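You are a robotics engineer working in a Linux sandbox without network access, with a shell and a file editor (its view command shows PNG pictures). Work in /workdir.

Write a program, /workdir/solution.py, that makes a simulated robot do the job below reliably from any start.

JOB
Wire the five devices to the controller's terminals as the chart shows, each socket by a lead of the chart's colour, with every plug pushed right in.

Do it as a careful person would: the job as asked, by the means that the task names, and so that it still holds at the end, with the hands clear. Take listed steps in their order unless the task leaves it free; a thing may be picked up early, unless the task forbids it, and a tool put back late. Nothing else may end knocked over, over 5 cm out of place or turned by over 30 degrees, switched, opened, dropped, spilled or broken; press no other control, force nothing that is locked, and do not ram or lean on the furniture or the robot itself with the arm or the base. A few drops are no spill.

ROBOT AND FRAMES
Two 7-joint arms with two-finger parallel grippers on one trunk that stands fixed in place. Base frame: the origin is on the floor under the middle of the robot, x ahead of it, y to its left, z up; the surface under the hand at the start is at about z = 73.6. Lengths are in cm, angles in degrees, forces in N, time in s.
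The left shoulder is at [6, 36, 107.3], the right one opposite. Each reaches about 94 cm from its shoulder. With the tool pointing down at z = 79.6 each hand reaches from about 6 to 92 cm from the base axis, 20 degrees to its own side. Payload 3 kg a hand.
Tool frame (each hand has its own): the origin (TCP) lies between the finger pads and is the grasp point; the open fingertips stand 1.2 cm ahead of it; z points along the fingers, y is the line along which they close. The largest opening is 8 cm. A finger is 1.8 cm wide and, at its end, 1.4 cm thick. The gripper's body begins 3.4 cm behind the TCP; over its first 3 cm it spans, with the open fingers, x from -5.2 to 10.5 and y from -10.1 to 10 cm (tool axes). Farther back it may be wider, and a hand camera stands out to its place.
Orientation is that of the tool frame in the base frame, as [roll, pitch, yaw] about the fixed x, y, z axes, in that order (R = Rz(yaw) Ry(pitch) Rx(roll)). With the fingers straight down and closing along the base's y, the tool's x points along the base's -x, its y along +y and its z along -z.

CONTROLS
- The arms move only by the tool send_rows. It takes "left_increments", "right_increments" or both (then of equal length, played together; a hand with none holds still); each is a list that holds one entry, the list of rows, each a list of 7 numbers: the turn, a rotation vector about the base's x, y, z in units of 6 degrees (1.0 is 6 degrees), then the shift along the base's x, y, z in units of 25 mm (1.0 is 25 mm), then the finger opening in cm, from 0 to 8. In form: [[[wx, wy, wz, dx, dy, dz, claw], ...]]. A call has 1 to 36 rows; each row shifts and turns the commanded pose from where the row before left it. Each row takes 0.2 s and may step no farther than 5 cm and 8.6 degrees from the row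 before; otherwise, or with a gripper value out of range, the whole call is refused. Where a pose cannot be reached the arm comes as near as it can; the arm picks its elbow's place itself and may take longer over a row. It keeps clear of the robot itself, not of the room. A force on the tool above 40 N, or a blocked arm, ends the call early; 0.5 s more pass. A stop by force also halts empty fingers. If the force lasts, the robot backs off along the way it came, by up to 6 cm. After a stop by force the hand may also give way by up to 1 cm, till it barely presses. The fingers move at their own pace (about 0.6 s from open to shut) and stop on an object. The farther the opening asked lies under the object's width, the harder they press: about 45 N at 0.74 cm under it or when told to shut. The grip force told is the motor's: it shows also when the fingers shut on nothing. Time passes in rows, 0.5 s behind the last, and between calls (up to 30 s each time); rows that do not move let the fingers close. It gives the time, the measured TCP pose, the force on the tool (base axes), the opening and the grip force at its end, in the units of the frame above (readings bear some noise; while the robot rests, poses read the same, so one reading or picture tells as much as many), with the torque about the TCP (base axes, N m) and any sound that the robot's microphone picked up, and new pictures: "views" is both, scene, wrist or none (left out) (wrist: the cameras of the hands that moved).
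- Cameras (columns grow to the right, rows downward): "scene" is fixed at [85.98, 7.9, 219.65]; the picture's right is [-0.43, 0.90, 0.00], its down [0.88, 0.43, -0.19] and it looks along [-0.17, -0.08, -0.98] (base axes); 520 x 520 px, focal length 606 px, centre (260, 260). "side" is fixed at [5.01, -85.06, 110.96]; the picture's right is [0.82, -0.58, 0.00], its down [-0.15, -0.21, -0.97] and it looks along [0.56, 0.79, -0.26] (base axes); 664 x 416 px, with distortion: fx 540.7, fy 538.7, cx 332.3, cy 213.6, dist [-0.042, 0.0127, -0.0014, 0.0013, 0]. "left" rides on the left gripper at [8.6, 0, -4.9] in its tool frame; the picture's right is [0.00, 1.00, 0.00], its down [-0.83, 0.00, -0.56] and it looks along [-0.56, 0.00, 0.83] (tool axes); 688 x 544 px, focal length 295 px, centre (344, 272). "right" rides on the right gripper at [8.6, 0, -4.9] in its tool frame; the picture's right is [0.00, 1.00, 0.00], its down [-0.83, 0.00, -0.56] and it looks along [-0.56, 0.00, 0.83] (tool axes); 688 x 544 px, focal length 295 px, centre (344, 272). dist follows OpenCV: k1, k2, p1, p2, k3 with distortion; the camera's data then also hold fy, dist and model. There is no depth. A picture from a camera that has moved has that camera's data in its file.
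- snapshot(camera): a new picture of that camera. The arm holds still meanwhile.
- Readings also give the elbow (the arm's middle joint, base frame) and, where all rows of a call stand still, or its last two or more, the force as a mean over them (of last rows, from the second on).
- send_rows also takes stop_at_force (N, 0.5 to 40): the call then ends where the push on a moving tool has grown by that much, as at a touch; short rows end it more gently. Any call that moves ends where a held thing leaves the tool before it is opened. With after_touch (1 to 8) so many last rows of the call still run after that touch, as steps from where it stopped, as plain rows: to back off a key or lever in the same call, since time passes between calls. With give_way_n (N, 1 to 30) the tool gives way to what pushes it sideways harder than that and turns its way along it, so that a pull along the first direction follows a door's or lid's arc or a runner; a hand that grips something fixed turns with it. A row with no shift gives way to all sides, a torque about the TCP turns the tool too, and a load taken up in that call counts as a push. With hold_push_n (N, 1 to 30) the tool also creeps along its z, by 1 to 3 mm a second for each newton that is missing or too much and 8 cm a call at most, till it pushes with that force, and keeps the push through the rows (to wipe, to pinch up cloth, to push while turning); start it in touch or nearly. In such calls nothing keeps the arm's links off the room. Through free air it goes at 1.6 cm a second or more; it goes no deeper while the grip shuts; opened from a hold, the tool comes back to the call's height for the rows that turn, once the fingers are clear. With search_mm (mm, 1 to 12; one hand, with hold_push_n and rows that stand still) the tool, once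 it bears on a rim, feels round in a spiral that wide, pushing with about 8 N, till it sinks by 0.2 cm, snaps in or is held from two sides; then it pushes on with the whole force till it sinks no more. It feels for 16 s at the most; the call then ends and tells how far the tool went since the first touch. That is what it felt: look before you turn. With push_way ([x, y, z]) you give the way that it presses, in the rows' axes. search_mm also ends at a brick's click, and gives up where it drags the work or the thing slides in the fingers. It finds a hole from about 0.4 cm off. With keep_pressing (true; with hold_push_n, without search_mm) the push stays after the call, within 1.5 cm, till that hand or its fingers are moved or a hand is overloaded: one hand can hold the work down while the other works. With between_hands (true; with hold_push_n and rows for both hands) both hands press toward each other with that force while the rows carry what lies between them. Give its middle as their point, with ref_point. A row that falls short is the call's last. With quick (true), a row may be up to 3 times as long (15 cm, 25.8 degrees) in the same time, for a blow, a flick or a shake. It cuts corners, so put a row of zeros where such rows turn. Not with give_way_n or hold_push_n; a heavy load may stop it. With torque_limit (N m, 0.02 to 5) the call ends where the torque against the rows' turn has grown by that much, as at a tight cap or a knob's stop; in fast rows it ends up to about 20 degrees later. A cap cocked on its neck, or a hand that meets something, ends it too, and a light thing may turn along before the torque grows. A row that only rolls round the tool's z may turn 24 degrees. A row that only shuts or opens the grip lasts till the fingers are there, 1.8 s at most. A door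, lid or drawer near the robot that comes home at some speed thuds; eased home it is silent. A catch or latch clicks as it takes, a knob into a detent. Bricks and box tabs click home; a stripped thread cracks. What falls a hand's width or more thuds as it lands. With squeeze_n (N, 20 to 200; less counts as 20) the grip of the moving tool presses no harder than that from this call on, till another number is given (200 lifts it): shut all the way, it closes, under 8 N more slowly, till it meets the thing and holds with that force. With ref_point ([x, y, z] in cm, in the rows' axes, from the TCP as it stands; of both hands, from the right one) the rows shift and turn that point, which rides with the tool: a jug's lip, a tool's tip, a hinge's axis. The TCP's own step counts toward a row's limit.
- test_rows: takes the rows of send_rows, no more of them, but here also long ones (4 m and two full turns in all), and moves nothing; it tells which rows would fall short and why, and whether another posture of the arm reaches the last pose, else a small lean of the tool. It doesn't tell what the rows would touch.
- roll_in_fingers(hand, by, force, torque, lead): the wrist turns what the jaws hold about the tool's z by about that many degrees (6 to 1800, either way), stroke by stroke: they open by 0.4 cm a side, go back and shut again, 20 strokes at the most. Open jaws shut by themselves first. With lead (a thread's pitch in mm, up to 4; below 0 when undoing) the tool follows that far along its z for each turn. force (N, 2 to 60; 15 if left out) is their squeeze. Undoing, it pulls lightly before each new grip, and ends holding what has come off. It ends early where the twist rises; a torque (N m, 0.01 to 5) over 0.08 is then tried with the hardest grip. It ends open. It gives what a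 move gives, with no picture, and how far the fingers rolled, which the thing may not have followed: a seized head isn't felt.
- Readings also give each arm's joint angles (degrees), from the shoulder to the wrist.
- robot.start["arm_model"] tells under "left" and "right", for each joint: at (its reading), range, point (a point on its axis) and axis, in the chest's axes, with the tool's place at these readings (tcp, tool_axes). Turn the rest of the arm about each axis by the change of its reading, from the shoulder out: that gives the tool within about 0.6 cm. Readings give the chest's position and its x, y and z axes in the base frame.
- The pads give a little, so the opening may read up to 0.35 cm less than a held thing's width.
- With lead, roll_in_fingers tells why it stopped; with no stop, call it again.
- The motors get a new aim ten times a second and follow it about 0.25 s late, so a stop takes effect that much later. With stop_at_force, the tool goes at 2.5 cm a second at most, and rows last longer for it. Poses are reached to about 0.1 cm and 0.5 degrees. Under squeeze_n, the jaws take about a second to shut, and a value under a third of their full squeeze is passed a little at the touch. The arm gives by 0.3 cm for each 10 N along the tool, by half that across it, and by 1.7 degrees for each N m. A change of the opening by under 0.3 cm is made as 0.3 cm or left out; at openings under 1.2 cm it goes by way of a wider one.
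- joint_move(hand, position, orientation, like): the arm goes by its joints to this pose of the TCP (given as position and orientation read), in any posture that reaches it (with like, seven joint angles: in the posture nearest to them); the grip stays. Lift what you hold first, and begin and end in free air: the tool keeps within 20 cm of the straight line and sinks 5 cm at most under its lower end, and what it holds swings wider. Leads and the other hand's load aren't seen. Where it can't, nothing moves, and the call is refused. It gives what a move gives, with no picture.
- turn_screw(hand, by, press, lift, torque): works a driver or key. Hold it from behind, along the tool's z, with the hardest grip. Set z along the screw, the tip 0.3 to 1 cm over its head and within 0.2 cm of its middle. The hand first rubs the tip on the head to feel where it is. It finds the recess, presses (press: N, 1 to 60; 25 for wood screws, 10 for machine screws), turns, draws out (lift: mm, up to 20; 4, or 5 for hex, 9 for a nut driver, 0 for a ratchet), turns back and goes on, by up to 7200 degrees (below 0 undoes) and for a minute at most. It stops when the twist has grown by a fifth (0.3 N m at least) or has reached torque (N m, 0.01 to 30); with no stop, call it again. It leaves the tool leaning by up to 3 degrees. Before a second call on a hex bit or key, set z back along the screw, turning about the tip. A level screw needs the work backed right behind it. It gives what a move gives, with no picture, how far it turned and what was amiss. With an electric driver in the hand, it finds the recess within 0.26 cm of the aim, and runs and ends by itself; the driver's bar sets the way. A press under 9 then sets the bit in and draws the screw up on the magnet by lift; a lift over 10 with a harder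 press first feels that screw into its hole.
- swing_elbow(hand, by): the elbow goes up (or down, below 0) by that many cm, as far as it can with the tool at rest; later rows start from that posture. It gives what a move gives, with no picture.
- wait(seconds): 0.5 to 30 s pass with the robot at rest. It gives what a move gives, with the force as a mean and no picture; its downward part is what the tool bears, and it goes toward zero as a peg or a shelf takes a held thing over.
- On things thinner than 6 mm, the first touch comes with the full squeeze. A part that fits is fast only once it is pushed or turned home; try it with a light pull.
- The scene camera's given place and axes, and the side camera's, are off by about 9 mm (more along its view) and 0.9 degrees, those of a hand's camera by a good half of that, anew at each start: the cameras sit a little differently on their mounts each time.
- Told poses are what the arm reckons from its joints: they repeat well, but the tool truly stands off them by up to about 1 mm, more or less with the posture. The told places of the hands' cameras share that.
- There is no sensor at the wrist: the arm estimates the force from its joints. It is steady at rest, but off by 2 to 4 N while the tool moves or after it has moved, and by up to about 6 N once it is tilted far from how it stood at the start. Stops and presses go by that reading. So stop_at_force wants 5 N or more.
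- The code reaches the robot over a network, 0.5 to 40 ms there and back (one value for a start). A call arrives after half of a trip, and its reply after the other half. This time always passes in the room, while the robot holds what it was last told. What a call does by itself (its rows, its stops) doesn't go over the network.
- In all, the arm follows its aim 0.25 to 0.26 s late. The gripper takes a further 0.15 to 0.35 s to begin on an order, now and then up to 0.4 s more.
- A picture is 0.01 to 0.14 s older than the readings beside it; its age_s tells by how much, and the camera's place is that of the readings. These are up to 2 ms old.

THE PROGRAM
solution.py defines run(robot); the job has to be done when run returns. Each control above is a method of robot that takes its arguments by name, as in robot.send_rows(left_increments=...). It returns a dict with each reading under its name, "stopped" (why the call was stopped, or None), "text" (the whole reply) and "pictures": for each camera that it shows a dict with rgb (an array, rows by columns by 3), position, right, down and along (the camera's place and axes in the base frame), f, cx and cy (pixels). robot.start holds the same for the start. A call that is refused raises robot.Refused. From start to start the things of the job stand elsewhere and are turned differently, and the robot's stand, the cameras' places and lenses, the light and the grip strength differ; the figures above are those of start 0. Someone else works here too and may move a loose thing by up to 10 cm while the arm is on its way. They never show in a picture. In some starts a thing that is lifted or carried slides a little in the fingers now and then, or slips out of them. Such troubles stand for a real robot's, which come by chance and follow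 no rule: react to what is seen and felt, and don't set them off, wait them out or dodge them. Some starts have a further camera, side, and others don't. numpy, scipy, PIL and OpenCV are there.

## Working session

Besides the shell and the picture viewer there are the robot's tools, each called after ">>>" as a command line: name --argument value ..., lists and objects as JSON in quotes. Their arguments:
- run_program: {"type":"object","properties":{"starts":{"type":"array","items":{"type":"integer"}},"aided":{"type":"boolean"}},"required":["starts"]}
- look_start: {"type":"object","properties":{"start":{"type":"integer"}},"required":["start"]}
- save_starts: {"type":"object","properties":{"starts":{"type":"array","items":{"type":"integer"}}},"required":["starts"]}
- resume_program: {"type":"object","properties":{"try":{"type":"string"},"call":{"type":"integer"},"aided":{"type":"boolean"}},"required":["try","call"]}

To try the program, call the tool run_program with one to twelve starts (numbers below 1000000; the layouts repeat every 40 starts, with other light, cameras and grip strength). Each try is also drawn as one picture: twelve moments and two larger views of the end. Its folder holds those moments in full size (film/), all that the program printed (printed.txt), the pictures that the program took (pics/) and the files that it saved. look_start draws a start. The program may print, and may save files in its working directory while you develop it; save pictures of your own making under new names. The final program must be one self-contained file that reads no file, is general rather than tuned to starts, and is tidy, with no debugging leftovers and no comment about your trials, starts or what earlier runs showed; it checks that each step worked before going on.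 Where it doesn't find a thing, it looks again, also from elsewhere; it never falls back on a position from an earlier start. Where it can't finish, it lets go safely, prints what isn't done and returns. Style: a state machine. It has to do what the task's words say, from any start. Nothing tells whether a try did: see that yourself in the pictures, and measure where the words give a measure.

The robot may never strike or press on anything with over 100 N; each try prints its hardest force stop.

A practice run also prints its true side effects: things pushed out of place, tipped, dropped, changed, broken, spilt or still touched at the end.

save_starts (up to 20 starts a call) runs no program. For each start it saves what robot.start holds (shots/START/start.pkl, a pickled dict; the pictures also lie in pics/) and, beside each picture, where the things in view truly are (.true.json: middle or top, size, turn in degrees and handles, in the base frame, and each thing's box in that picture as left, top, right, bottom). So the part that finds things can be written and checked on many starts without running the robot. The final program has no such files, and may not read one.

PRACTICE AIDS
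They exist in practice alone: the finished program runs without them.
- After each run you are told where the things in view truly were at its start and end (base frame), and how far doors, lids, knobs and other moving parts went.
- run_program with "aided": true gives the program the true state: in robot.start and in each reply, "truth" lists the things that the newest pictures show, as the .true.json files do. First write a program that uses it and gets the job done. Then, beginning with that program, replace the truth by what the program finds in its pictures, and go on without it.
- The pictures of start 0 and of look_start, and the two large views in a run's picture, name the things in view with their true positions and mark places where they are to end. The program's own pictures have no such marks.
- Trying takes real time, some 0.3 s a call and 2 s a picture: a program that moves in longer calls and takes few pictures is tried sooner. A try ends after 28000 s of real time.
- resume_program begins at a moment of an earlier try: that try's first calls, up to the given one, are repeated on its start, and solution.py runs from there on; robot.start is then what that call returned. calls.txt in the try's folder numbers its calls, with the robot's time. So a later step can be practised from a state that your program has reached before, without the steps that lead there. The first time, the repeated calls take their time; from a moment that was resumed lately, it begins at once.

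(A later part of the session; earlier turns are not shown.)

>>> run_program --starts '[18,19,21,22,24,25,26,27,9,11,20,14]'

```text
start 18: the program ran to its end; ended at 1643 s after 812 calls; force stops 0; side effects: none; picture: runs/027_start18/film.png
truly, at the start (base frame, cm): red patch lead middle [48.2, 16.4, 74.5]; red plug middle [48.4, 5.7, 74.9], turned -6.0 degrees; red plug middle [53.8, 9.2, 74.9], turned 1.0 degrees; red patch lead middle [79.4, 24.4, 74.5]; red plug middle [71.0, 17.9, 74.9], turned -29.0 degrees; red plug middle [80.6, 13.3, 74.9], turned 169.0 degrees; yellow patch lead middle [61.6, 13.6, 75.1]; yellow plug middle [57.3, 4.8, 74.9], turned -15.0 degrees; yellow plug middle [60.5, 3.6, 74.9], turned -22.0 degrees; yellow patch lead middle [36.7, -29.5, 74.5]; yellow plug middle [41.7, -19.2, 74.9], turned -5.0 degrees; yellow plug middle [45.8, -28.6, 74.9], turned -72.0 degrees; green patch lead middle [58.8, 26.6, 74.5]; green plug middle [58.0, 16.6, 74.9], turned 145.0 degrees; green plug middle [61.3, 16.9, 74.9], turned 163.0 degrees; green patch lead middle [55.9, -32.0, 74.7]
truly, at the end (base frame, cm): red patch lead middle [58.6, 5.8, 78.2]; red plug middle [68.0, 8.1, 84.6], turned -102.0 degrees; red plug middle [61.5, 8.9, 77.6], turned 101.0 degrees; red patch lead middle [56.1, 2.0, 80.9]; red plug middle [67.6, 4.3, 84.6], turned -97.0 degrees; red plug middle [59.5, -6.1, 77.7], turned -109.0 degrees; yellow patch lead middle [55.2, -3.8, 82.2]; yellow plug middle [66.6, -3.2, 84.6], turned -99.0 degrees; yellow plug middle [59.1, -9.9, 77.7], turned 83.0 degrees; yellow patch lead middle [56.3, 1.8, 78.2]; yellow plug middle [61.0, 5.2, 77.6], turned -52.0 degrees; yellow plug middle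 [67.1, 0.6, 84.6], turned 75.0 degrees; green patch lead middle [56.5, -5.0, 77.7]; green plug middle [66.1, -7.0, 84.7], turned -94.0 degrees; green plug middle [60.5, 1.4, 77.7], turned 85.0 degrees; green patch lead middle [54.7, -8.7, 81.3]
All ten leads are plugged in as the chart shows.
tries {'D0': 2, 'D2': 2, 'D3': 4, 'D4': 2, 'D5': 2, 'D6': 2} sounds {'thud', 'snap'} clock 1642.5 gaps {'D2': 0.03, 'D5': 0.01, 'T0': -0.05, 'T6': 0.01, 'D8': 0.0, 'T3': 0.04, 'T9': -0.06, 'D1': 0.0, 'D7': 0.03, 'T2': 0.08, 'D4': 0.03, 'T5': 0.05, 'T8': -0.03, 'D0': -0.01, 'T1': -0.05, 'D3': 0.02, 'D9': 0.01, 'T4': -0.0, 'D6': 0.0, 'T7': 0.01}

start 19: the program ran to its end; ended at 1778 s after 861 calls; force stops 0; side effects: none; picture: runs/027_start19/film.png
truly, at the start (base frame, cm): red patch lead middle [52.4, 22.8, 75.1]; red plug middle [51.6, 13.0, 75.5], turned 165.0 degrees; red plug middle [55.0, 13.3, 75.5], turned 18.0 degrees; red patch lead middle [67.6, 46.7, 75.1]; red plug middle [60.8, 39.4, 75.5], turned 24.0 degrees; red plug middle [65.9, 36.9, 75.5], turned 177.0 degrees; yellow patch lead middle [33.6, 15.8, 75.1]; yellow plug middle [38.4, 7.1, 75.5], turned -143.0 degrees; yellow plug middle [41.0, 9.2, 75.5], turned -143.0 degrees; yellow patch lead middle [49.7, -35.6, 75.1]; yellow plug middle [44.1, -28.0, 75.5], turned 23.0 degrees; yellow plug middle [46.1, -26.2, 75.5], turned -16.0 degrees; green patch lead middle [50.3, 32.4, 75.2]; green plug middle [48.7, 22.8, 75.5], turned 9.0 degrees; green plug middle [52.1, 22.6, 75.5], turned -51.0 degrees; green patch lead middle [55.3, -26.0, 75.1]
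truly, at the end (base frame, cm): red patch lead middle [52.0, 9.7, 81.0]; red plug middle [62.0, 15.2, 84.7], turned 104.0 degrees; red plug middle [58.3, 3.4, 78.1], turned 97.0 degrees; red patch lead middle [53.3, 14.3, 78.0]; red plug middle [61.2, 18.7, 84.7], turned -64.0 degrees; red plug middle [55.1, 17.3, 78.1], turned 109.0 degrees; yellow patch lead middle [54.8, 8.3, 78.0]; yellow plug middle [62.8, 11.7, 84.7], turned -15.0 degrees; yellow plug middle [55.9, 13.8, 78.1], turned -76.0 degrees; yellow patch lead middle [53.2, 4.1, 82.0]; yellow plug middle [59.1, -0.1, 78.1], turned 104.0 degrees; yellow plug middle [63.6, 8.2, 84.6], turned 93.0 degrees; green patch lead middle [53.8, 4.6, 78.5]; green plug middle [56.7, 10.3, 78.1], turned 103.0 degrees; green plug middle [64.4, 4.7, 84.7], turned 102.0 degrees; green patch lead middle [54.0, -2.9, 82.4]
All ten leads are plugged in as the chart shows.
tries {'D0': 3, 'D2': 4, 'D3': 3, 'D4': 2, 'D5': 2, 'D9': 2} sounds {'snap'} clock 1778.1 gaps {'D2': 0.01, 'D5': 0.01, 'T0': -0.03, 'T6': -0.01, 'D8': 0.04, 'T3': 0.0, 'T9': -0.05, 'D1': 0.0, 'D7': 0.02, 'T2': -0.02, 'D4': 0.03, 'T5': 0.04, 'T8': -0.01, 'D0': -0.03, 'T1': -0.01, 'D3': 0.03, 'D9': 0.03, 'T4': 0.01, 'D6': 0.01, 'T7': -0.0}

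start 21: the program ran to its end; ended at 1356 s after 680 calls; force stops 0; side effects: none; picture: runs/027_start21/film.png
truly, at the start (base frame, cm): red patch lead middle [58.7, 19.9, 75.1]; red plug middle [51.6, 12.0, 75.4], turned 138.0 degrees; red plug middle [55.2, 11.8, 75.4], turned 142.0 degrees; red patch lead middle [84.9, 27.7, 75.1]; red plug middle [76.6, 23.6, 75.4], turned 15.0 degrees; red plug middle [82.2, 16.7, 75.4], turned 78.0 degrees; yellow patch lead middle [43.7, 28.7, 75.1]; yellow plug middle [46.1, 18.5, 75.4], turned -168.0 degrees; yellow plug middle [49.8, 21.4, 75.4], turned -154.0 degrees; yellow patch lead middle [40.4, -29.3, 75.0]; yellow plug middle [44.1, -19.7, 75.4], turned -26.0 degrees; yellow plug middle [48.3, -24.5, 75.4], turned -71.0 degrees; green patch lead middle [56.6, 38.4, 75.1]; green plug middle [56.7, 28.0, 75.4], turned 20.0 degrees; green plug middle [61.2, 30.0, 75.4], turned 13.0 degrees; green patch lead middle [58.2, -24.5, 75.1]
truly, at the end (base frame, cm): red patch lead middle [62.0, 13.5, 78.1]; red plug middle [70.4, 15.8, 84.6], turned -86.0 degrees; red plug middle [64.2, 16.0, 78.0], turned 105.0 degrees; red patch lead middle [59.9, 9.4, 80.5]; red plug middle [70.3, 12.3, 84.6], turned -92.0 degrees; red plug middle [63.9, 1.7, 78.0], turned 70.0 degrees; yellow patch lead middle [61.8, 7.4, 78.1]; yellow plug middle [70.2, 8.7, 84.6], turned -90.0 degrees; yellow plug middle [64.1, 12.4, 78.0], turned -95.0 degrees; yellow patch lead middle [59.1, 3.3, 82.4]; yellow plug middle [63.8, -1.9, 78.0], turned -92.0 degrees; yellow plug middle [70.2, 5.1, 84.6], turned -61.0 degrees; green patch lead middle [60.9, 1.9, 78.1]; green plug middle [70.1, 1.6, 84.6], turned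 -87.0 degrees; green plug middle [64.0, 8.8, 78.0], turned 94.0 degrees; green patch lead middle [62.7, -6.6, 80.3]
All ten leads are plugged in as the chart shows.
tries {'D4': 2, 'D6': 2, 'D8': 2} sounds {'snap'} clock 1355.7 gaps {'D2': 0.03, 'D5': 0.03, 'T0': -0.07, 'T6': 0.05, 'D8': -0.03, 'T3': 0.04, 'T9': 0.0, 'D1': 0.03, 'D7': -0.04, 'T2': 0.03, 'D4': 0.03, 'T5': 0.05, 'T8': -0.03, 'D0': -0.26, 'T1': -0.02, 'D3': 0.04, 'D9': 0.01, 'T4': 0.01, 'D6': 0.02, 'T7': 0.07}

start 22: the program ran to its end; ended at 1644 s after 798 calls; force stops 0; side effects: none; picture: runs/027_start22/film.png
truly, at the start (base frame, cm): red patch lead middle [44.8, 17.8, 74.3]; red plug middle [49.4, 9.1, 74.6], turned -157.0 degrees; red plug middle [52.1, 11.2, 74.6], turned -153.0 degrees; red patch lead middle [77.0, 33.5, 74.3]; red plug middle [74.1, 23.9, 74.6], turned 166.0 degrees; red plug middle [80.3, 24.1, 74.6], turned -150.0 degrees; yellow patch lead middle [59.6, 22.6, 74.3]; yellow plug middle [59.2, 15.9, 74.6], turned -29.0 degrees; yellow plug middle [62.1, 14.1, 74.6], turned 146.0 degrees; yellow patch lead middle [55.2, -20.0, 74.3]; yellow plug middle [51.4, -11.8, 74.6], turned -155.0 degrees; yellow plug middle [54.2, -10.0, 74.6], turned 40.0 degrees; green patch lead middle [62.5, 41.9, 74.3]; green plug middle [58.2, 33.4, 74.6], turned 168.0 degrees; green plug middle [63.4, 31.3, 74.6], turned 170.0 degrees; green patch lead middle [61.1, -31.7, 74.3]
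truly, at the end (base frame, cm): red patch lead middle [62.4, 11.0, 77.3]; red plug middle [71.2, 13.9, 84.0], turned -91.0 degrees; red plug middle [64.8, 13.7, 77.3], turned 100.0 degrees; red patch lead middle [61.0, 6.7, 80.0]; red plug middle [71.3, 10.3, 84.0], turned -91.0 degrees; red plug middle [65.3, -0.9, 77.3], turned -104.0 degrees; yellow patch lead middle [65.7, -4.0, 81.2]; yellow plug middle [71.5, 3.0, 84.0], turned -100.0 degrees; yellow plug middle [65.5, -4.6, 77.3], turned 90.0 degrees; yellow patch lead middle [60.3, 8.5, 78.2]; yellow plug middle [64.9, 10.0, 77.3], turned -102.0 degrees; yellow plug middle [71.4, 6.6, 84.0], turned 14.0 degrees; green patch lead middle [60.4, -4.6, 81.4]; green plug middle [71.8, -4.4, 84.0], turned -95.0 degrees; green plug middle [65.6, -8.2, 77.3], turned 94.0 degrees; green patch lead middle [61.9, -0.3, 77.4]
All ten leads are plugged in as the chart shows.
tries {'D2': 2, 'D5': 2, 'D7': 2} sounds {'snap'} clock 1643.8 gaps {'D2': 0.04, 'D5': 0.04, 'T0': 0.02, 'T6': 0.06, 'D8': 0.05, 'T3': 0.06, 'T9': 0.03, 'D1': 0.04, 'D7': 0.07, 'T2': 0.09, 'D4': 0.04, 'T5': 0.09, 'T8': 0.03, 'D0': 0.02, 'T1': 0.03, 'D3': 0.06, 'D9': 0.06, 'T4': 0.07, 'D6': 0.08, 'T7': 0.03}

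start 24: the program ran to its end; ended at 1657 s after 828 calls; force stops 0; side effects: none; picture: runs/027_start24/film.png
truly, at the start (base frame, cm): red patch lead middle [44.6, 21.5, 73.4]; red plug middle [43.1, 11.7, 73.7], turned 158.0 degrees; red plug middle [46.5, 11.8, 73.7], turned 14.0 degrees; red patch lead middle [58.2, 36.2, 73.5]; red plug middle [61.7, 27.4, 73.7], turned 10.0 degrees; red plug middle [64.7, 28.2, 73.7], turned 34.0 degrees; yellow patch lead middle [35.0, 24.8, 73.4]; yellow plug middle [33.4, 15.5, 73.7], turned -174.0 degrees; yellow plug middle [36.5, 14.5, 73.7], turned 142.0 degrees; yellow patch lead middle [41.2, -29.8, 73.4]; yellow plug middle [36.7, -21.0, 73.7], turned 179.0 degrees; yellow plug middle [40.0, -20.0, 73.7], turned 179.0 degrees; green patch lead middle [46.6, 32.3, 73.4]; green plug middle [45.5, 22.5, 73.7], turned -87.0 degrees; green plug middle [49.0, 22.6, 73.7], turned 14.0 degrees; green patch lead middle [52.8, -25.5, 73.4]
truly, at the end (base frame, cm): red patch lead middle [48.3, 12.5, 76.3]; red plug middle [56.4, 16.1, 83.1], turned -65.0 degrees; red plug middle [50.1, 15.3, 76.3], turned 98.0 degrees; red patch lead middle [46.5, 7.3, 80.1]; red plug middle [52.0, 0.8, 76.4], turned -91.0 degrees; red plug middle [56.9, 12.5, 83.1], turned 97.0 degrees; yellow patch lead middle [46.8, 2.3, 80.2]; yellow plug middle [57.8, 5.3, 83.1], turned -85.0 degrees; yellow plug middle [52.4, -2.8, 76.4], turned 84.0 degrees; yellow patch lead middle [49.1, 6.3, 76.4]; yellow plug middle [50.6, 11.7, 76.3], turned -73.0 degrees; yellow plug middle [57.3, 8.9, 83.1], turned 97.0 degrees; green patch lead middle [49.0, 0.7, 76.5]; green plug middle [58.3, 1.6, 83.1], turned -77.0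 degrees; green plug middle [51.1, 8.1, 76.3], turned 99.0 degrees; green patch lead middle [47.9, -2.2, 79.2]
All ten leads are plugged in as the chart shows.
tries {'D0': 2, 'D2': 3, 'D4': 5, 'D5': 2, 'D6': 2} sounds {'snap', 'thud'} clock 1656.7 gaps {'D2': 0.05, 'D5': 0.06, 'T0': -0.02, 'T6': 0.05, 'D8': 0.06, 'T3': 0.06, 'T9': 0.0, 'D1': 0.04, 'D7': 0.08, 'T2': 0.06, 'D4': 0.04, 'T5': 0.07, 'T8': -0.02, 'D0': -0.21, 'T1': 0.01, 'D3': 0.06, 'D9': 0.06, 'T4': 0.0, 'D6': 0.06, 'T7': 0.02}

start 25: the program ran to its end; ended at 1828 s after 877 calls; force stops 0; side effects: none; picture: runs/027_start25/film.png
truly, at the start (base frame, cm): red patch lead middle [52.9, 19.2, 75.1]; red plug middle [53.6, 9.6, 75.3], turned -175.0 degrees; red plug middle [57.0, 10.0, 75.3], turned 178.0 degrees; red patch lead middle [79.9, 38.9, 75.0]; red plug middle [76.8, 30.5, 75.3], turned -10.0 degrees; red plug middle [79.7, 28.3, 75.3], turned 162.0 degrees; yellow patch lead middle [54.2, 29.7, 75.0]; yellow plug middle [51.8, 20.0, 75.3], turned 11.0 degrees; yellow plug middle [57.9, 19.8, 75.3], turned -179.0 degrees; yellow patch lead middle [36.7, -30.2, 75.1]; yellow plug middle [36.4, -20.0, 75.3], turned -22.0 degrees; yellow plug middle [33.8, -22.3, 75.3], turned -1.0 degrees; green patch lead middle [63.6, 30.0, 75.0]; green plug middle [59.9, 20.1, 75.3], turned 8.0 degrees; green plug middle [65.9, 20.6, 75.3], turned -14.0 degrees; green patch lead middle [43.5, -25.2, 75.0]
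truly, at the end (base frame, cm): red patch lead middle [60.4, 10.8, 78.5]; red plug middle [69.6, 12.2, 84.8], turned -107.0 degrees; red plug middle [63.3, 13.6, 78.0], turned 98.0 degrees; red patch lead middle [57.9, 7.5, 81.0]; red plug middle [68.8, 8.6, 84.8], turned -105.0 degrees; red plug middle [60.1, -0.9, 78.0], turned 50.0 degrees; yellow patch lead middle [59.3, 5.4, 78.1]; yellow plug middle [68.0, 5.0, 84.8], turned -96.0 degrees; yellow plug middle [62.5, 10.0, 78.0], turned -114.0 degrees; yellow patch lead middle [57.2, 2.8, 81.0]; yellow plug middle [67.2, 1.4, 84.8], turned -103.0 degrees; yellow plug middle [59.3, -4.5, 78.0], turned 77.0 degrees; green patch lead middle [53.8, -5.4, 81.4]; green plug middle [65.6, -5.9, 84.8], turned -110.0 degrees; green plug middle [58.5, -8.1, 78.0], turned 69.0 degrees; green patch lead middle [57.5, 0.3, 78.2]
All ten leads are plugged in as the chart shows.
tries {'D0': 2, 'D1': 2, 'D5': 5, 'T3': 4, 'D9': 2} sounds {'snap', 'pop'} clock 1828.0 gaps {'D2': 0.01, 'D5': 0.03, 'T0': -0.07, 'T6': 0.02, 'D8': 0.01, 'T3': 0.0, 'T9': -0.05, 'D1': -0.01, 'D7': 0.06, 'T2': -0.01, 'D4': 0.01, 'T5': 0.03, 'T8': -0.01, 'D0': 0.01, 'T1': -0.01, 'D3': 0.02, 'D9': 0.0, 'T4': -0.01, 'D6': 0.01, 'T7': 0.06}

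start 26: the program ran to its end; ended at 1670 s after 831 calls; force stops 0; side effects: none; picture: runs/027_start26/film.png
truly, at the start (base frame, cm): red patch lead middle [48.4, 18.2, 75.3]; red plug middle [42.6, 10.3, 75.6], turned 142.0 degrees; red plug middle [45.6, 8.8, 75.6], turned -25.0 degrees; red patch lead middle [63.9, 29.7, 75.5]; red plug middle [64.4, 19.3, 75.6], turned 9.0 degrees; red plug middle [67.5, 21.2, 75.6], turned 6.0 degrees; yellow patch lead middle [46.3, 31.8, 75.4]; yellow plug middle [43.2, 22.1, 75.6], turned 171.0 degrees; yellow plug middle [46.7, 22.2, 75.6], turned 168.0 degrees; yellow patch lead middle [27.0, -26.8, 75.2]; yellow plug middle [30.6, -16.0, 75.6], turned -25.0 degrees; yellow plug middle [35.8, -23.5, 75.6], turned -61.0 degrees; green patch lead middle [50.5, 29.9, 75.4]; green plug middle [50.1, 20.3, 75.6], turned -70.0 degrees; green plug middle [53.5, 20.3, 75.6], turned 14.0 degrees; green patch lead middle [45.4, -25.5, 75.3]
truly, at the end (base frame, cm): red patch lead middle [50.6, 10.1, 78.3]; red plug middle [59.5, 11.8, 85.0], turned 54.0 degrees; red plug middle [53.2, 12.4, 78.3], turned 88.0 degrees; red patch lead middle [48.0, 5.7, 81.3]; red plug middle [59.2, 8.2, 85.0], turned -100.0 degrees; red plug middle [51.8, -2.1, 78.3], turned 80.0 degrees; yellow patch lead middle [48.2, 4.9, 78.6]; yellow plug middle [58.8, 4.5, 85.0], turned 85.0 degrees; yellow plug middle [52.8, 8.8, 78.3], turned 83.0 degrees; yellow patch lead middle [47.5, 0.2, 82.4]; yellow plug middle [51.4, -5.8, 78.3], turned -96.0 degrees; yellow plug middle [58.4, 0.9, 85.0], turned -12.0 degrees; green patch lead middle [48.0, -0.9, 78.5]; green plug middle [58.1, -2.7, 85.0], turned -101.0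 degrees; green plug middle [52.5, 5.1, 78.3], turned 91.0 degrees; green patch lead middle [47.3, -3.8, 80.6]
All ten leads are plugged in as the chart shows.
tries {'D0': 2, 'D1': 2, 'D4': 2, 'D6': 9, 'D7': 2} sounds {'snap'} clock 1669.8 gaps {'D2': 0.06, 'D5': 0.03, 'T0': -0.01, 'T6': 0.04, 'D8': 0.07, 'T3': 0.06, 'T9': -0.01, 'D1': 0.01, 'D7': 0.05, 'T2': 0.04, 'D4': 0.03, 'T5': 0.03, 'T8': 0.01, 'D0': 0.02, 'T1': 0.03, 'D3': 0.01, 'D9': 0.05, 'T4': 0.04, 'D6': 0.06, 'T7': 0.11}

start 27: the program ran to its end; ended at 1868 s after 923 calls; force stops 0; side effects: none; picture: runs/027_start27/film.png
truly, at the start (base frame, cm): red patch lead middle [56.9, 10.1, 74.3]; red plug middle [47.3, 5.5, 74.7], turned -63.0 degrees; red plug middle [56.0, -0.6, 74.7], turned 157.0 degrees; red patch lead middle [87.8, 17.3, 74.3]; red plug middle [80.3, 10.8, 74.7], turned 54.0 degrees; red plug middle [82.9, 8.7, 74.7], turned 80.0 degrees; yellow patch lead middle [60.8, 7.7, 74.6]; yellow plug middle [58.9, -1.9, 74.7], turned -21.0 degrees; yellow plug middle [63.9, -0.8, 74.7], turned -22.0 degrees; yellow patch lead middle [42.1, -31.4, 74.3]; yellow plug middle [43.6, -21.4, 74.7], turned 169.0 degrees; yellow plug middle [49.5, -24.4, 74.7], turned 132.0 degrees; green patch lead middle [63.8, 24.1, 74.3]; green plug middle [64.2, 14.8, 74.7], turned 22.0 degrees; green plug middle [67.7, 14.5, 74.7], turned 168.0 degrees; green patch lead middle [46.9, -40.6, 74.3]
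truly, at the end (base frame, cm): red patch lead middle [61.4, 1.4, 78.1]; red plug middle [72.3, 0.5, 84.3], turned -112.0 degrees; red plug middle [65.9, 1.6, 77.4], turned 84.0 degrees; red patch lead middle [60.2, -4.9, 80.5]; red plug middle [71.6, -3.2, 84.3], turned -102.0 degrees; red plug middle [63.3, -13.1, 77.4], turned 79.0 degrees; yellow patch lead middle [63.0, -16.8, 81.4]; yellow plug middle [70.3, -10.5, 84.3], turned -97.0 degrees; yellow plug middle [62.7, -16.7, 77.4], turned -102.0 degrees; yellow patch lead middle [62.7, -7.4, 79.4]; yellow plug middle [65.2, -2.1, 77.4], turned -93.0 degrees; yellow plug middle [71.0, -6.8, 84.3], turned 79.0 degrees; green patch lead middle [58.1, -15.4, 81.2]; green plug middle [69.1, -17.9, 84.3], turned -110.0 degrees; green plug middle [62.0, -20.4, 77.4], turned 82.0 degrees; green patch lead middle [61.3, -12.1, 78.4]
All ten leads are plugged in as the chart shows.
tries {'D0': 2, 'D4': 2, 'D5': 3, 'T3': 4, 'D6': 2, 'D8': 6} sounds {'snap', 'pop'} clock 1867.5 gaps {'D2': 0.03, 'D5': 0.04, 'T0': 0.01, 'T6': 0.02, 'D8': 0.01, 'T3': 0.03, 'T9': -0.01, 'D1': 0.04, 'D7': 0.02, 'T2': 0.02, 'D4': 0.03, 'T5': 0.03, 'T8': 0.01, 'D0': 0.03, 'T1': 0.04, 'D3': 0.04, 'D9': 0.05, 'T4': 0.02, 'D6': 0.05, 'T7': 0.06}

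start 9: the program ran to its end; ended at 1882 s after 940 calls; force stops 0; side effects: io yellow a on the floor; io yellow b on the floor; picture: runs/027_start9/film.png
truly, at the start (base frame, cm): red patch lead middle [44.8, 20.9, 74.3]; red plug middle [45.4, 11.1, 74.6], turned 161.0 degrees; red plug middle [48.7, 11.9, 74.6], turned 32.0 degrees; red patch lead middle [66.3, 42.7, 74.3]; red plug middle [65.6, 33.0, 74.6], turned -18.0 degrees; red plug middle [71.4, 34.4, 74.6], turned 128.0 degrees; yellow patch lead middle [53.7, 23.4, 74.9]; yellow plug middle [55.3, 17.1, 74.6], turned -21.0 degrees; yellow plug middle [58.5, 16.1, 74.6], turned -15.0 degrees; yellow patch lead middle [44.5, -19.3, 74.3]; yellow plug middle [46.6, -9.9, 74.6], turned -28.0 degrees; yellow plug middle [51.4, -11.6, 74.6], turned -32.0 degrees; green patch lead middle [48.8, 33.0, 74.3]; green plug middle [50.6, 23.3, 74.6], turned -168.0 degrees; green plug middle [53.8, 24.5, 74.6], turned 22.0 degrees; green patch lead middle [51.3, -33.9, 74.4]
truly, at the end (base frame, cm): red patch lead middle [56.9, 17.3, 77.2]; red plug middle [64.8, 21.5, 83.8], turned -58.0 degrees; red plug middle [58.7, 20.3, 77.2], turned 110.0 degrees; red patch lead middle [55.6, 12.4, 80.4]; red plug middle [65.5, 18.0, 83.8], turned -123.0 degrees; red plug middle [61.4, 6.3, 77.2], turned 91.0 degrees; yellow patch lead middle [34.5, 78.2, 0.8]; yellow plug middle [42.6, 80.5, 0.7], turned 131.0 degrees; yellow plug middle [40.9, 72.1, 0.7], turned 103.0 degrees; yellow patch lead middle [58.1, 11.4, 77.3]; yellow plug middle [59.4, 16.8, 77.2], turned 100.0 degrees; yellow plug middle [66.1, 14.5, 83.8], turned 101.0 degrees; green patch lead middle [58.2, -2.9,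 80.5]; green plug middle [68.8, 0.4, 83.8], turned -81.0 degrees; green plug middle [64.0, -7.7, 77.2], turned 99.0 degrees; green patch lead middle [57.2, 1.8, 80.6]
Not plugged right in: device 3B, terminal 4
tries {'D0': 6, 'T0': 6, 'D1': 6, 'T2': 6, 'D2': 6, 'T4': 6, 'D3': 6, 'T7': 6, 'D4': 6, 'T1': 6, 'D5': 16, 'T3': 6, 'D6': 6, 'T5': 6, 'D7': 6, 'T8': 6, 'D8': 6, 'T6': 6, 'D9': 6, 'T9': 6} sounds {'thud', 'snap'} clock 1882.4 gaps {'D1': 0.01, 'D7': 0.02, 'T2': 0.05, 'D4': 0.04, 'D0': -0.01, 'T5': 0.04, 'T1': 0.08, 'D3': 0.04, 'T8': 0.06, 'D9': 0.07, 'T4': -0.01, 'D6': 0.04, 'D2': 0.04, 'T7': 0.06, 'T0': -0.03, 'T6': 0.04, 'D8': 0.05, 'T9': 0.04}

start 11: the program ran to its end; ended at 1609 s after 790 calls; force stops 0; side effects: none; picture: runs/027_start11/film.png
truly, at the start (base frame, cm): red patch lead middle [34.9, 33.0, 73.3]; red plug middle [33.4, 22.0, 73.6], turned 9.0 degrees; red plug middle [43.3, 26.5, 73.6], turned -144.0 degrees; red patch lead middle [67.9, 44.9, 73.3]; red plug middle [62.8, 36.6, 73.6], turned 157.0 degrees; red plug middle [66.9, 34.9, 73.6], turned 158.0 degrees; yellow patch lead middle [45.5, 34.8, 73.3]; yellow plug middle [49.4, 25.7, 73.6], turned 178.0 degrees; yellow plug middle [52.2, 27.5, 73.6], turned -147.0 degrees; yellow patch lead middle [43.8, -20.7, 73.3]; yellow plug middle [41.3, -10.7, 73.6], turned 166.0 degrees; yellow plug middle [44.8, -11.4, 73.6], turned -167.0 degrees; green patch lead middle [49.4, 45.8, 73.4]; green plug middle [47.8, 36.9, 73.6], turned -172.0 degrees; green plug middle [50.7, 35.5, 73.6], turned -180.0 degrees; green patch lead middle [50.0, -12.4, 73.3]
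truly, at the end (base frame, cm): red patch lead middle [51.7, 22.9, 76.3]; red plug middle [59.5, 26.9, 82.8], turned -74.0 degrees; red plug middle [53.4, 25.9, 76.2], turned 118.0 degrees; red patch lead middle [50.3, 18.6, 79.0]; red plug middle [60.1, 23.4, 82.8], turned -87.0 degrees; red plug middle [55.9, 11.8, 76.2], turned 92.0 degrees; yellow patch lead middle [50.6, 13.0, 80.1]; yellow plug middle [61.4, 16.4, 82.8], turned -83.0 degrees; yellow plug middle [56.5, 8.3, 76.2], turned 105.0 degrees; yellow patch lead middle [52.9, 17.0, 76.3]; yellow plug middle [54.0, 22.3, 76.2], turned -64.0 degrees; yellow plug middle [60.8, 19.9, 82.8], turned 102.0 degrees; green patch lead middle [52.6, 2.7, 79.7]; green plug middle [63.2, 5.8, 82.8], turned -85.0 degrees; green plug middle [58.4, -2.3, 76.2], turned 96.0 degrees; green patch lead middle [52.1, 11.8, 76.3]
All ten leads are plugged in as the chart shows.
tries {'D1': 2, 'D3': 2, 'D6': 2, 'D7': 3, 'D9': 2} sounds {'snap'} clock 1609.5 gaps {'D2': 0.04, 'D5': 0.01, 'T0': 0.0, 'T6': 0.07, 'D8': 0.01, 'T3': 0.07, 'T9': -0.01, 'D1': 0.03, 'D7': 0.02, 'T2': 0.04, 'D4': 0.03, 'T5': 0.04, 'T8': -0.01, 'D0': -0.14, 'T1': 0.03, 'D3': 0.03, 'D9': 0.01, 'T4': 0.06, 'D6': 0.01, 'T7': 0.04}

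start 20: the program ran to its end; ended at 1414 s after 703 calls; force stops 0; side effects: none; picture: runs/027_start20/film.png
truly, at the start (base frame, cm): red patch lead middle [35.8, 50.3, 74.0]; red plug middle [34.6, 37.8, 74.2], turned -179.0 degrees; red plug middle [45.0, 46.8, 74.3], turned -2.0 degrees; red patch lead middle [61.8, 61.8, 73.9]; red plug middle [62.2, 52.3, 74.2], turned -160.0 degrees; red plug middle [67.3, 53.2, 74.2], turned -139.0 degrees; yellow patch lead middle [48.1, 41.0, 74.5]; yellow plug middle [50.2, 36.3, 74.2], turned 150.0 degrees; yellow plug middle [53.5, 35.4, 74.2], turned 163.0 degrees; yellow patch lead middle [58.3, 1.2, 73.9]; yellow plug middle [55.1, 8.5, 74.2], turned -141.0 degrees; yellow plug middle [57.6, 10.8, 74.2], turned 46.0 degrees; green patch lead middle [42.9, 53.1, 73.9]; green plug middle [49.1, 44.1, 74.2], turned 54.0 degrees; green plug middle [51.6, 49.9, 74.2], turned -121.0 degrees; green patch lead middle [44.6, -6.1, 73.9]
truly, at the end (base frame, cm): red patch lead middle [52.3, 36.3, 77.0]; red plug middle [60.7, 40.7, 83.6], turned -76.0 degrees; red plug middle [54.6, 39.2, 76.9], turned -95.0 degrees; red patch lead middle [52.2, 31.4, 79.3]; red plug middle [61.6, 37.2, 83.6], turned -77.0 degrees; red plug middle [58.0, 25.0, 76.9], turned -62.0 degrees; yellow patch lead middle [55.9, 28.8, 78.4]; yellow plug middle [62.5, 33.6, 83.6], turned -81.0 degrees; yellow plug middle [55.4, 35.6, 76.9], turned 105.0 degrees; yellow patch lead middle [53.1, 26.3, 78.9]; yellow plug middle [58.9, 21.4, 76.9], turned -96.0 degrees; yellow plug middle [63.4, 30.0, 83.6], turned 100.0 degrees; green patch lead middle [54.1, 17.9, 81.0]; green plug middle [65.1, 22.9, 83.6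], turned -83.0 degrees; green plug middle [59.8, 17.9, 76.9], turned 109.0 degrees; green patch lead middle [54.7, 24.4, 77.3]
All ten leads are plugged in as the chart shows.
tries {'D0': 3, 'D5': 2, 'D9': 2} sounds {'snap'} clock 1414.3 gaps {'D2': -0.04, 'D5': -0.03, 'T0': -0.16, 'T6': -0.04, 'D8': 0.0, 'T3': -0.04, 'T9': -0.09, 'D1': -0.03, 'D7': -0.01, 'T2': -0.04, 'D4': -0.01, 'T5': -0.01, 'T8': -0.06, 'D0': -0.06, 'T1': -0.1, 'D3': -0.01, 'D9': 0.03, 'T4': -0.08, 'D6': -0.01, 'T7': -0.03}

start 14: the program ran to its end; ended at 1769 s after 877 calls; force stops 1, the hardest at 40 N; side effects: none; picture: runs/027_start14/film.png
truly, at the start (base frame, cm): red patch lead middle [40.0, 8.2, 75.1]; red plug middle [35.1, 0.4, 75.4], turned -19.0 degrees; red plug middle [38.7, -2.2, 75.4], turned 147.0 degrees; red patch lead middle [63.0, 18.4, 75.1]; red plug middle [63.7, 8.5, 75.4], turned 136.0 degrees; red plug middle [67.0, 9.3, 75.4], turned 114.0 degrees; yellow patch lead middle [44.9, 5.2, 75.1]; yellow plug middle [44.4, -4.9, 75.4], turned 22.0 degrees; yellow plug middle [49.7, -3.1, 75.4], turned -142.0 degrees; yellow patch lead middle [29.6, -38.9, 75.1]; yellow plug middle [21.5, -34.4, 75.4], turned 8.0 degrees; yellow plug middle [26.6, -27.8, 75.4], turned 33.0 degrees; green patch lead middle [50.7, 16.3, 75.1]; green plug middle [45.2, 7.5, 75.4], turned -177.0 degrees; green plug middle [52.4, 5.9, 75.4], turned 169.0 degrees; green patch lead middle [35.3, -35.2, 75.1]
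truly, at the end (base frame, cm): red patch lead middle [50.7, -1.9, 79.8]; red plug middle [59.3, 1.2, 85.0], turned -109.0 degrees; red plug middle [52.9, 2.5, 78.1], turned 97.0 degrees; red patch lead middle [46.9, -3.9, 81.3]; red plug middle [58.5, -2.5, 85.0], turned -104.0 degrees; red plug middle [49.8, -12.1, 78.1], turned 81.0 degrees; yellow patch lead middle [47.9, -3.7, 78.9]; yellow plug middle [57.7, -6.2, 85.0], turned -102.0 degrees; yellow plug middle [52.1, -1.1, 78.1], turned -104.0 degrees; yellow patch lead middle [45.3, -9.2, 81.8]; yellow plug middle [49.0, -15.8, 78.1], turned -102.0 degrees; yellow plug middle [56.9, -9.8, 85.0], turned 76.0 degrees; green patch lead middle [46.3, -10.5, 78.4]; green plug middle [56.2, -13.5, 85.0], turned -106.0 degrees; green plug middle [51.3, -4.8, 78.1], turned 93.0 degrees; green patch lead middle [43.3, -20.0, 81.9]
All ten leads are plugged in as the chart shows.
tries {'D0': 2, 'D2': 2, 'D3': 2, 'D5': 3, 'D6': 4, 'D8': 2, 'D9': 3} sounds {'thud', 'snap'} clock 1769.2 gaps {'D2': 0.03, 'D5': 0.03, 'T0': -0.01, 'T6': 0.04, 'D8': 0.01, 'T3': 0.05, 'T9': -0.04, 'D1': -0.03, 'D7': 0.02, 'T2': 0.04, 'D4': 0.03, 'T5': 0.07, 'T8': 0.04, 'D0': 0.01, 'T1': 0.04, 'D3': 0.02, 'D9': 0.02, 'T4': 0.04, 'D6': 0.05, 'T7': -0.01}
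```

```bash
cd /workdir && python3 dev/s.py 27.9 && wc -l src/*.py
```

```text
# 027_start9
  D0/1 CLE 26 TUGl13 29
  D0/2 CLE 41 FIN GRAl7 44 CAR ALI 53 INS PRE * REL 68
  T0/1 FIN 70 GRAl0 73 CAR ALI 81 INS srch PRE * REL 107
  D1/1 CLE 109 FIN GRAr7 113 CAR ALI 122 INS srch PRE * REL 137
  T2/1 FIN 140 GRAl0 143 CAR ALI 151 INS srch PRE * REL 172
  D2/1 CLE 174 TUGr4 178
  D2/2 CLE 192 FIN 194 196 199 GRAr15 202 CAR ALI 211 INS PRE * REL 227
  T4/1 FIN 230 GRAl0 233 CAR ALI 241 INS PRE * REL 255
  D3/1 CLE 257 FIN GRAr10 261 CAR ALI 271 INS PRE * REL 286
  T7/1 FIN 289 GRAr0 293 CAR ALI 301 INS srch PRE * REL 316 318 320
  D4/1 CLE 323 FIN 325 327 GRAl17 330 CAR ALI 340 INS srch PRE * REL 354
  T1/1 FIN 358 GRAl0 361 CAR ALI 369 INS srch PRE * REL 391
  D5/1 CLE 394 FIN 396 398 401 TUGl20 404
  D5/2 CLE THUD416 418 FIN 420 422 425 427
  D5/7 CLE 430 FIN 432 434 437 439
  D5/12 CLE 442 FIN 444 446 449 451
  D6/1 CLE 454 FIN TUGr23 457
  D6/2 CLE 469 FIN TUGr21 472
  D6/3 CLE 485 FIN TUGr15 488
  D6/4 CLE 500 FIN GRAr12 503 CAR ALI 512 INS * srch PRE REL 523
  T5/1 FIN 525 GRAr0 528 CAR ALI 536 INS PRE * REL 551
  D7/1 CLE 553 FIN 556 GRAl15 559 CAR ALI 568 SWE ALI 571 INS PRE * REL 586
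  T8/1 FIN 589 GRAr0 592 CAR ALI 600 INS PRE * REL 615 617 619
  D8/1 CLE 621 FIN 623 625 630 632 TUGl24 635
  D8/2 CLE 647 FIN 649 651 654 656 TUGl24 659
  D8/3 CLE 674 FIN 676 678 681 683 TUGl25 686
  D8/4 CLE 699 FIN 701 703 706 708 GRAl20 711 CAR ALI 721 INS srch PRE * REL 738
  T6/1 FIN 743 GRAr0 746 CAR ALI 754 INS PRE * REL 770
  D9/1 CLE 772 FIN 774 776 TUGr24 779
  D9/2 CLE 791 FIN 793 795 GRAr17 798 CAR ALI 807 INS PRE * REL 821
  T9/1 FIN 823 GRAr0 826 CAR ALI 834 INS srch PRE * REL 861 863 865
  T9/1 INS 868 870 873 875
  D5/7 CLE 877 FIN 879 881 884 886
  D5/12 CLE 889 FIN 891 893 896 898
  D5/16 INS 900 902 905 907
  D5/7 CLE 909 FIN 911 913 916 918
  D5/12 CLE 921 FIN 923 925 928 930
  D5/16 INS 932 934 937 939 FIN
  212 src/p0_head.py
  195 src/p1_rig.py
  305 src/p2_bench.py
  329 src/p3_leads.py
  345 src/p4_plan.py
  662 src/p5_job.py
 2048 total
```

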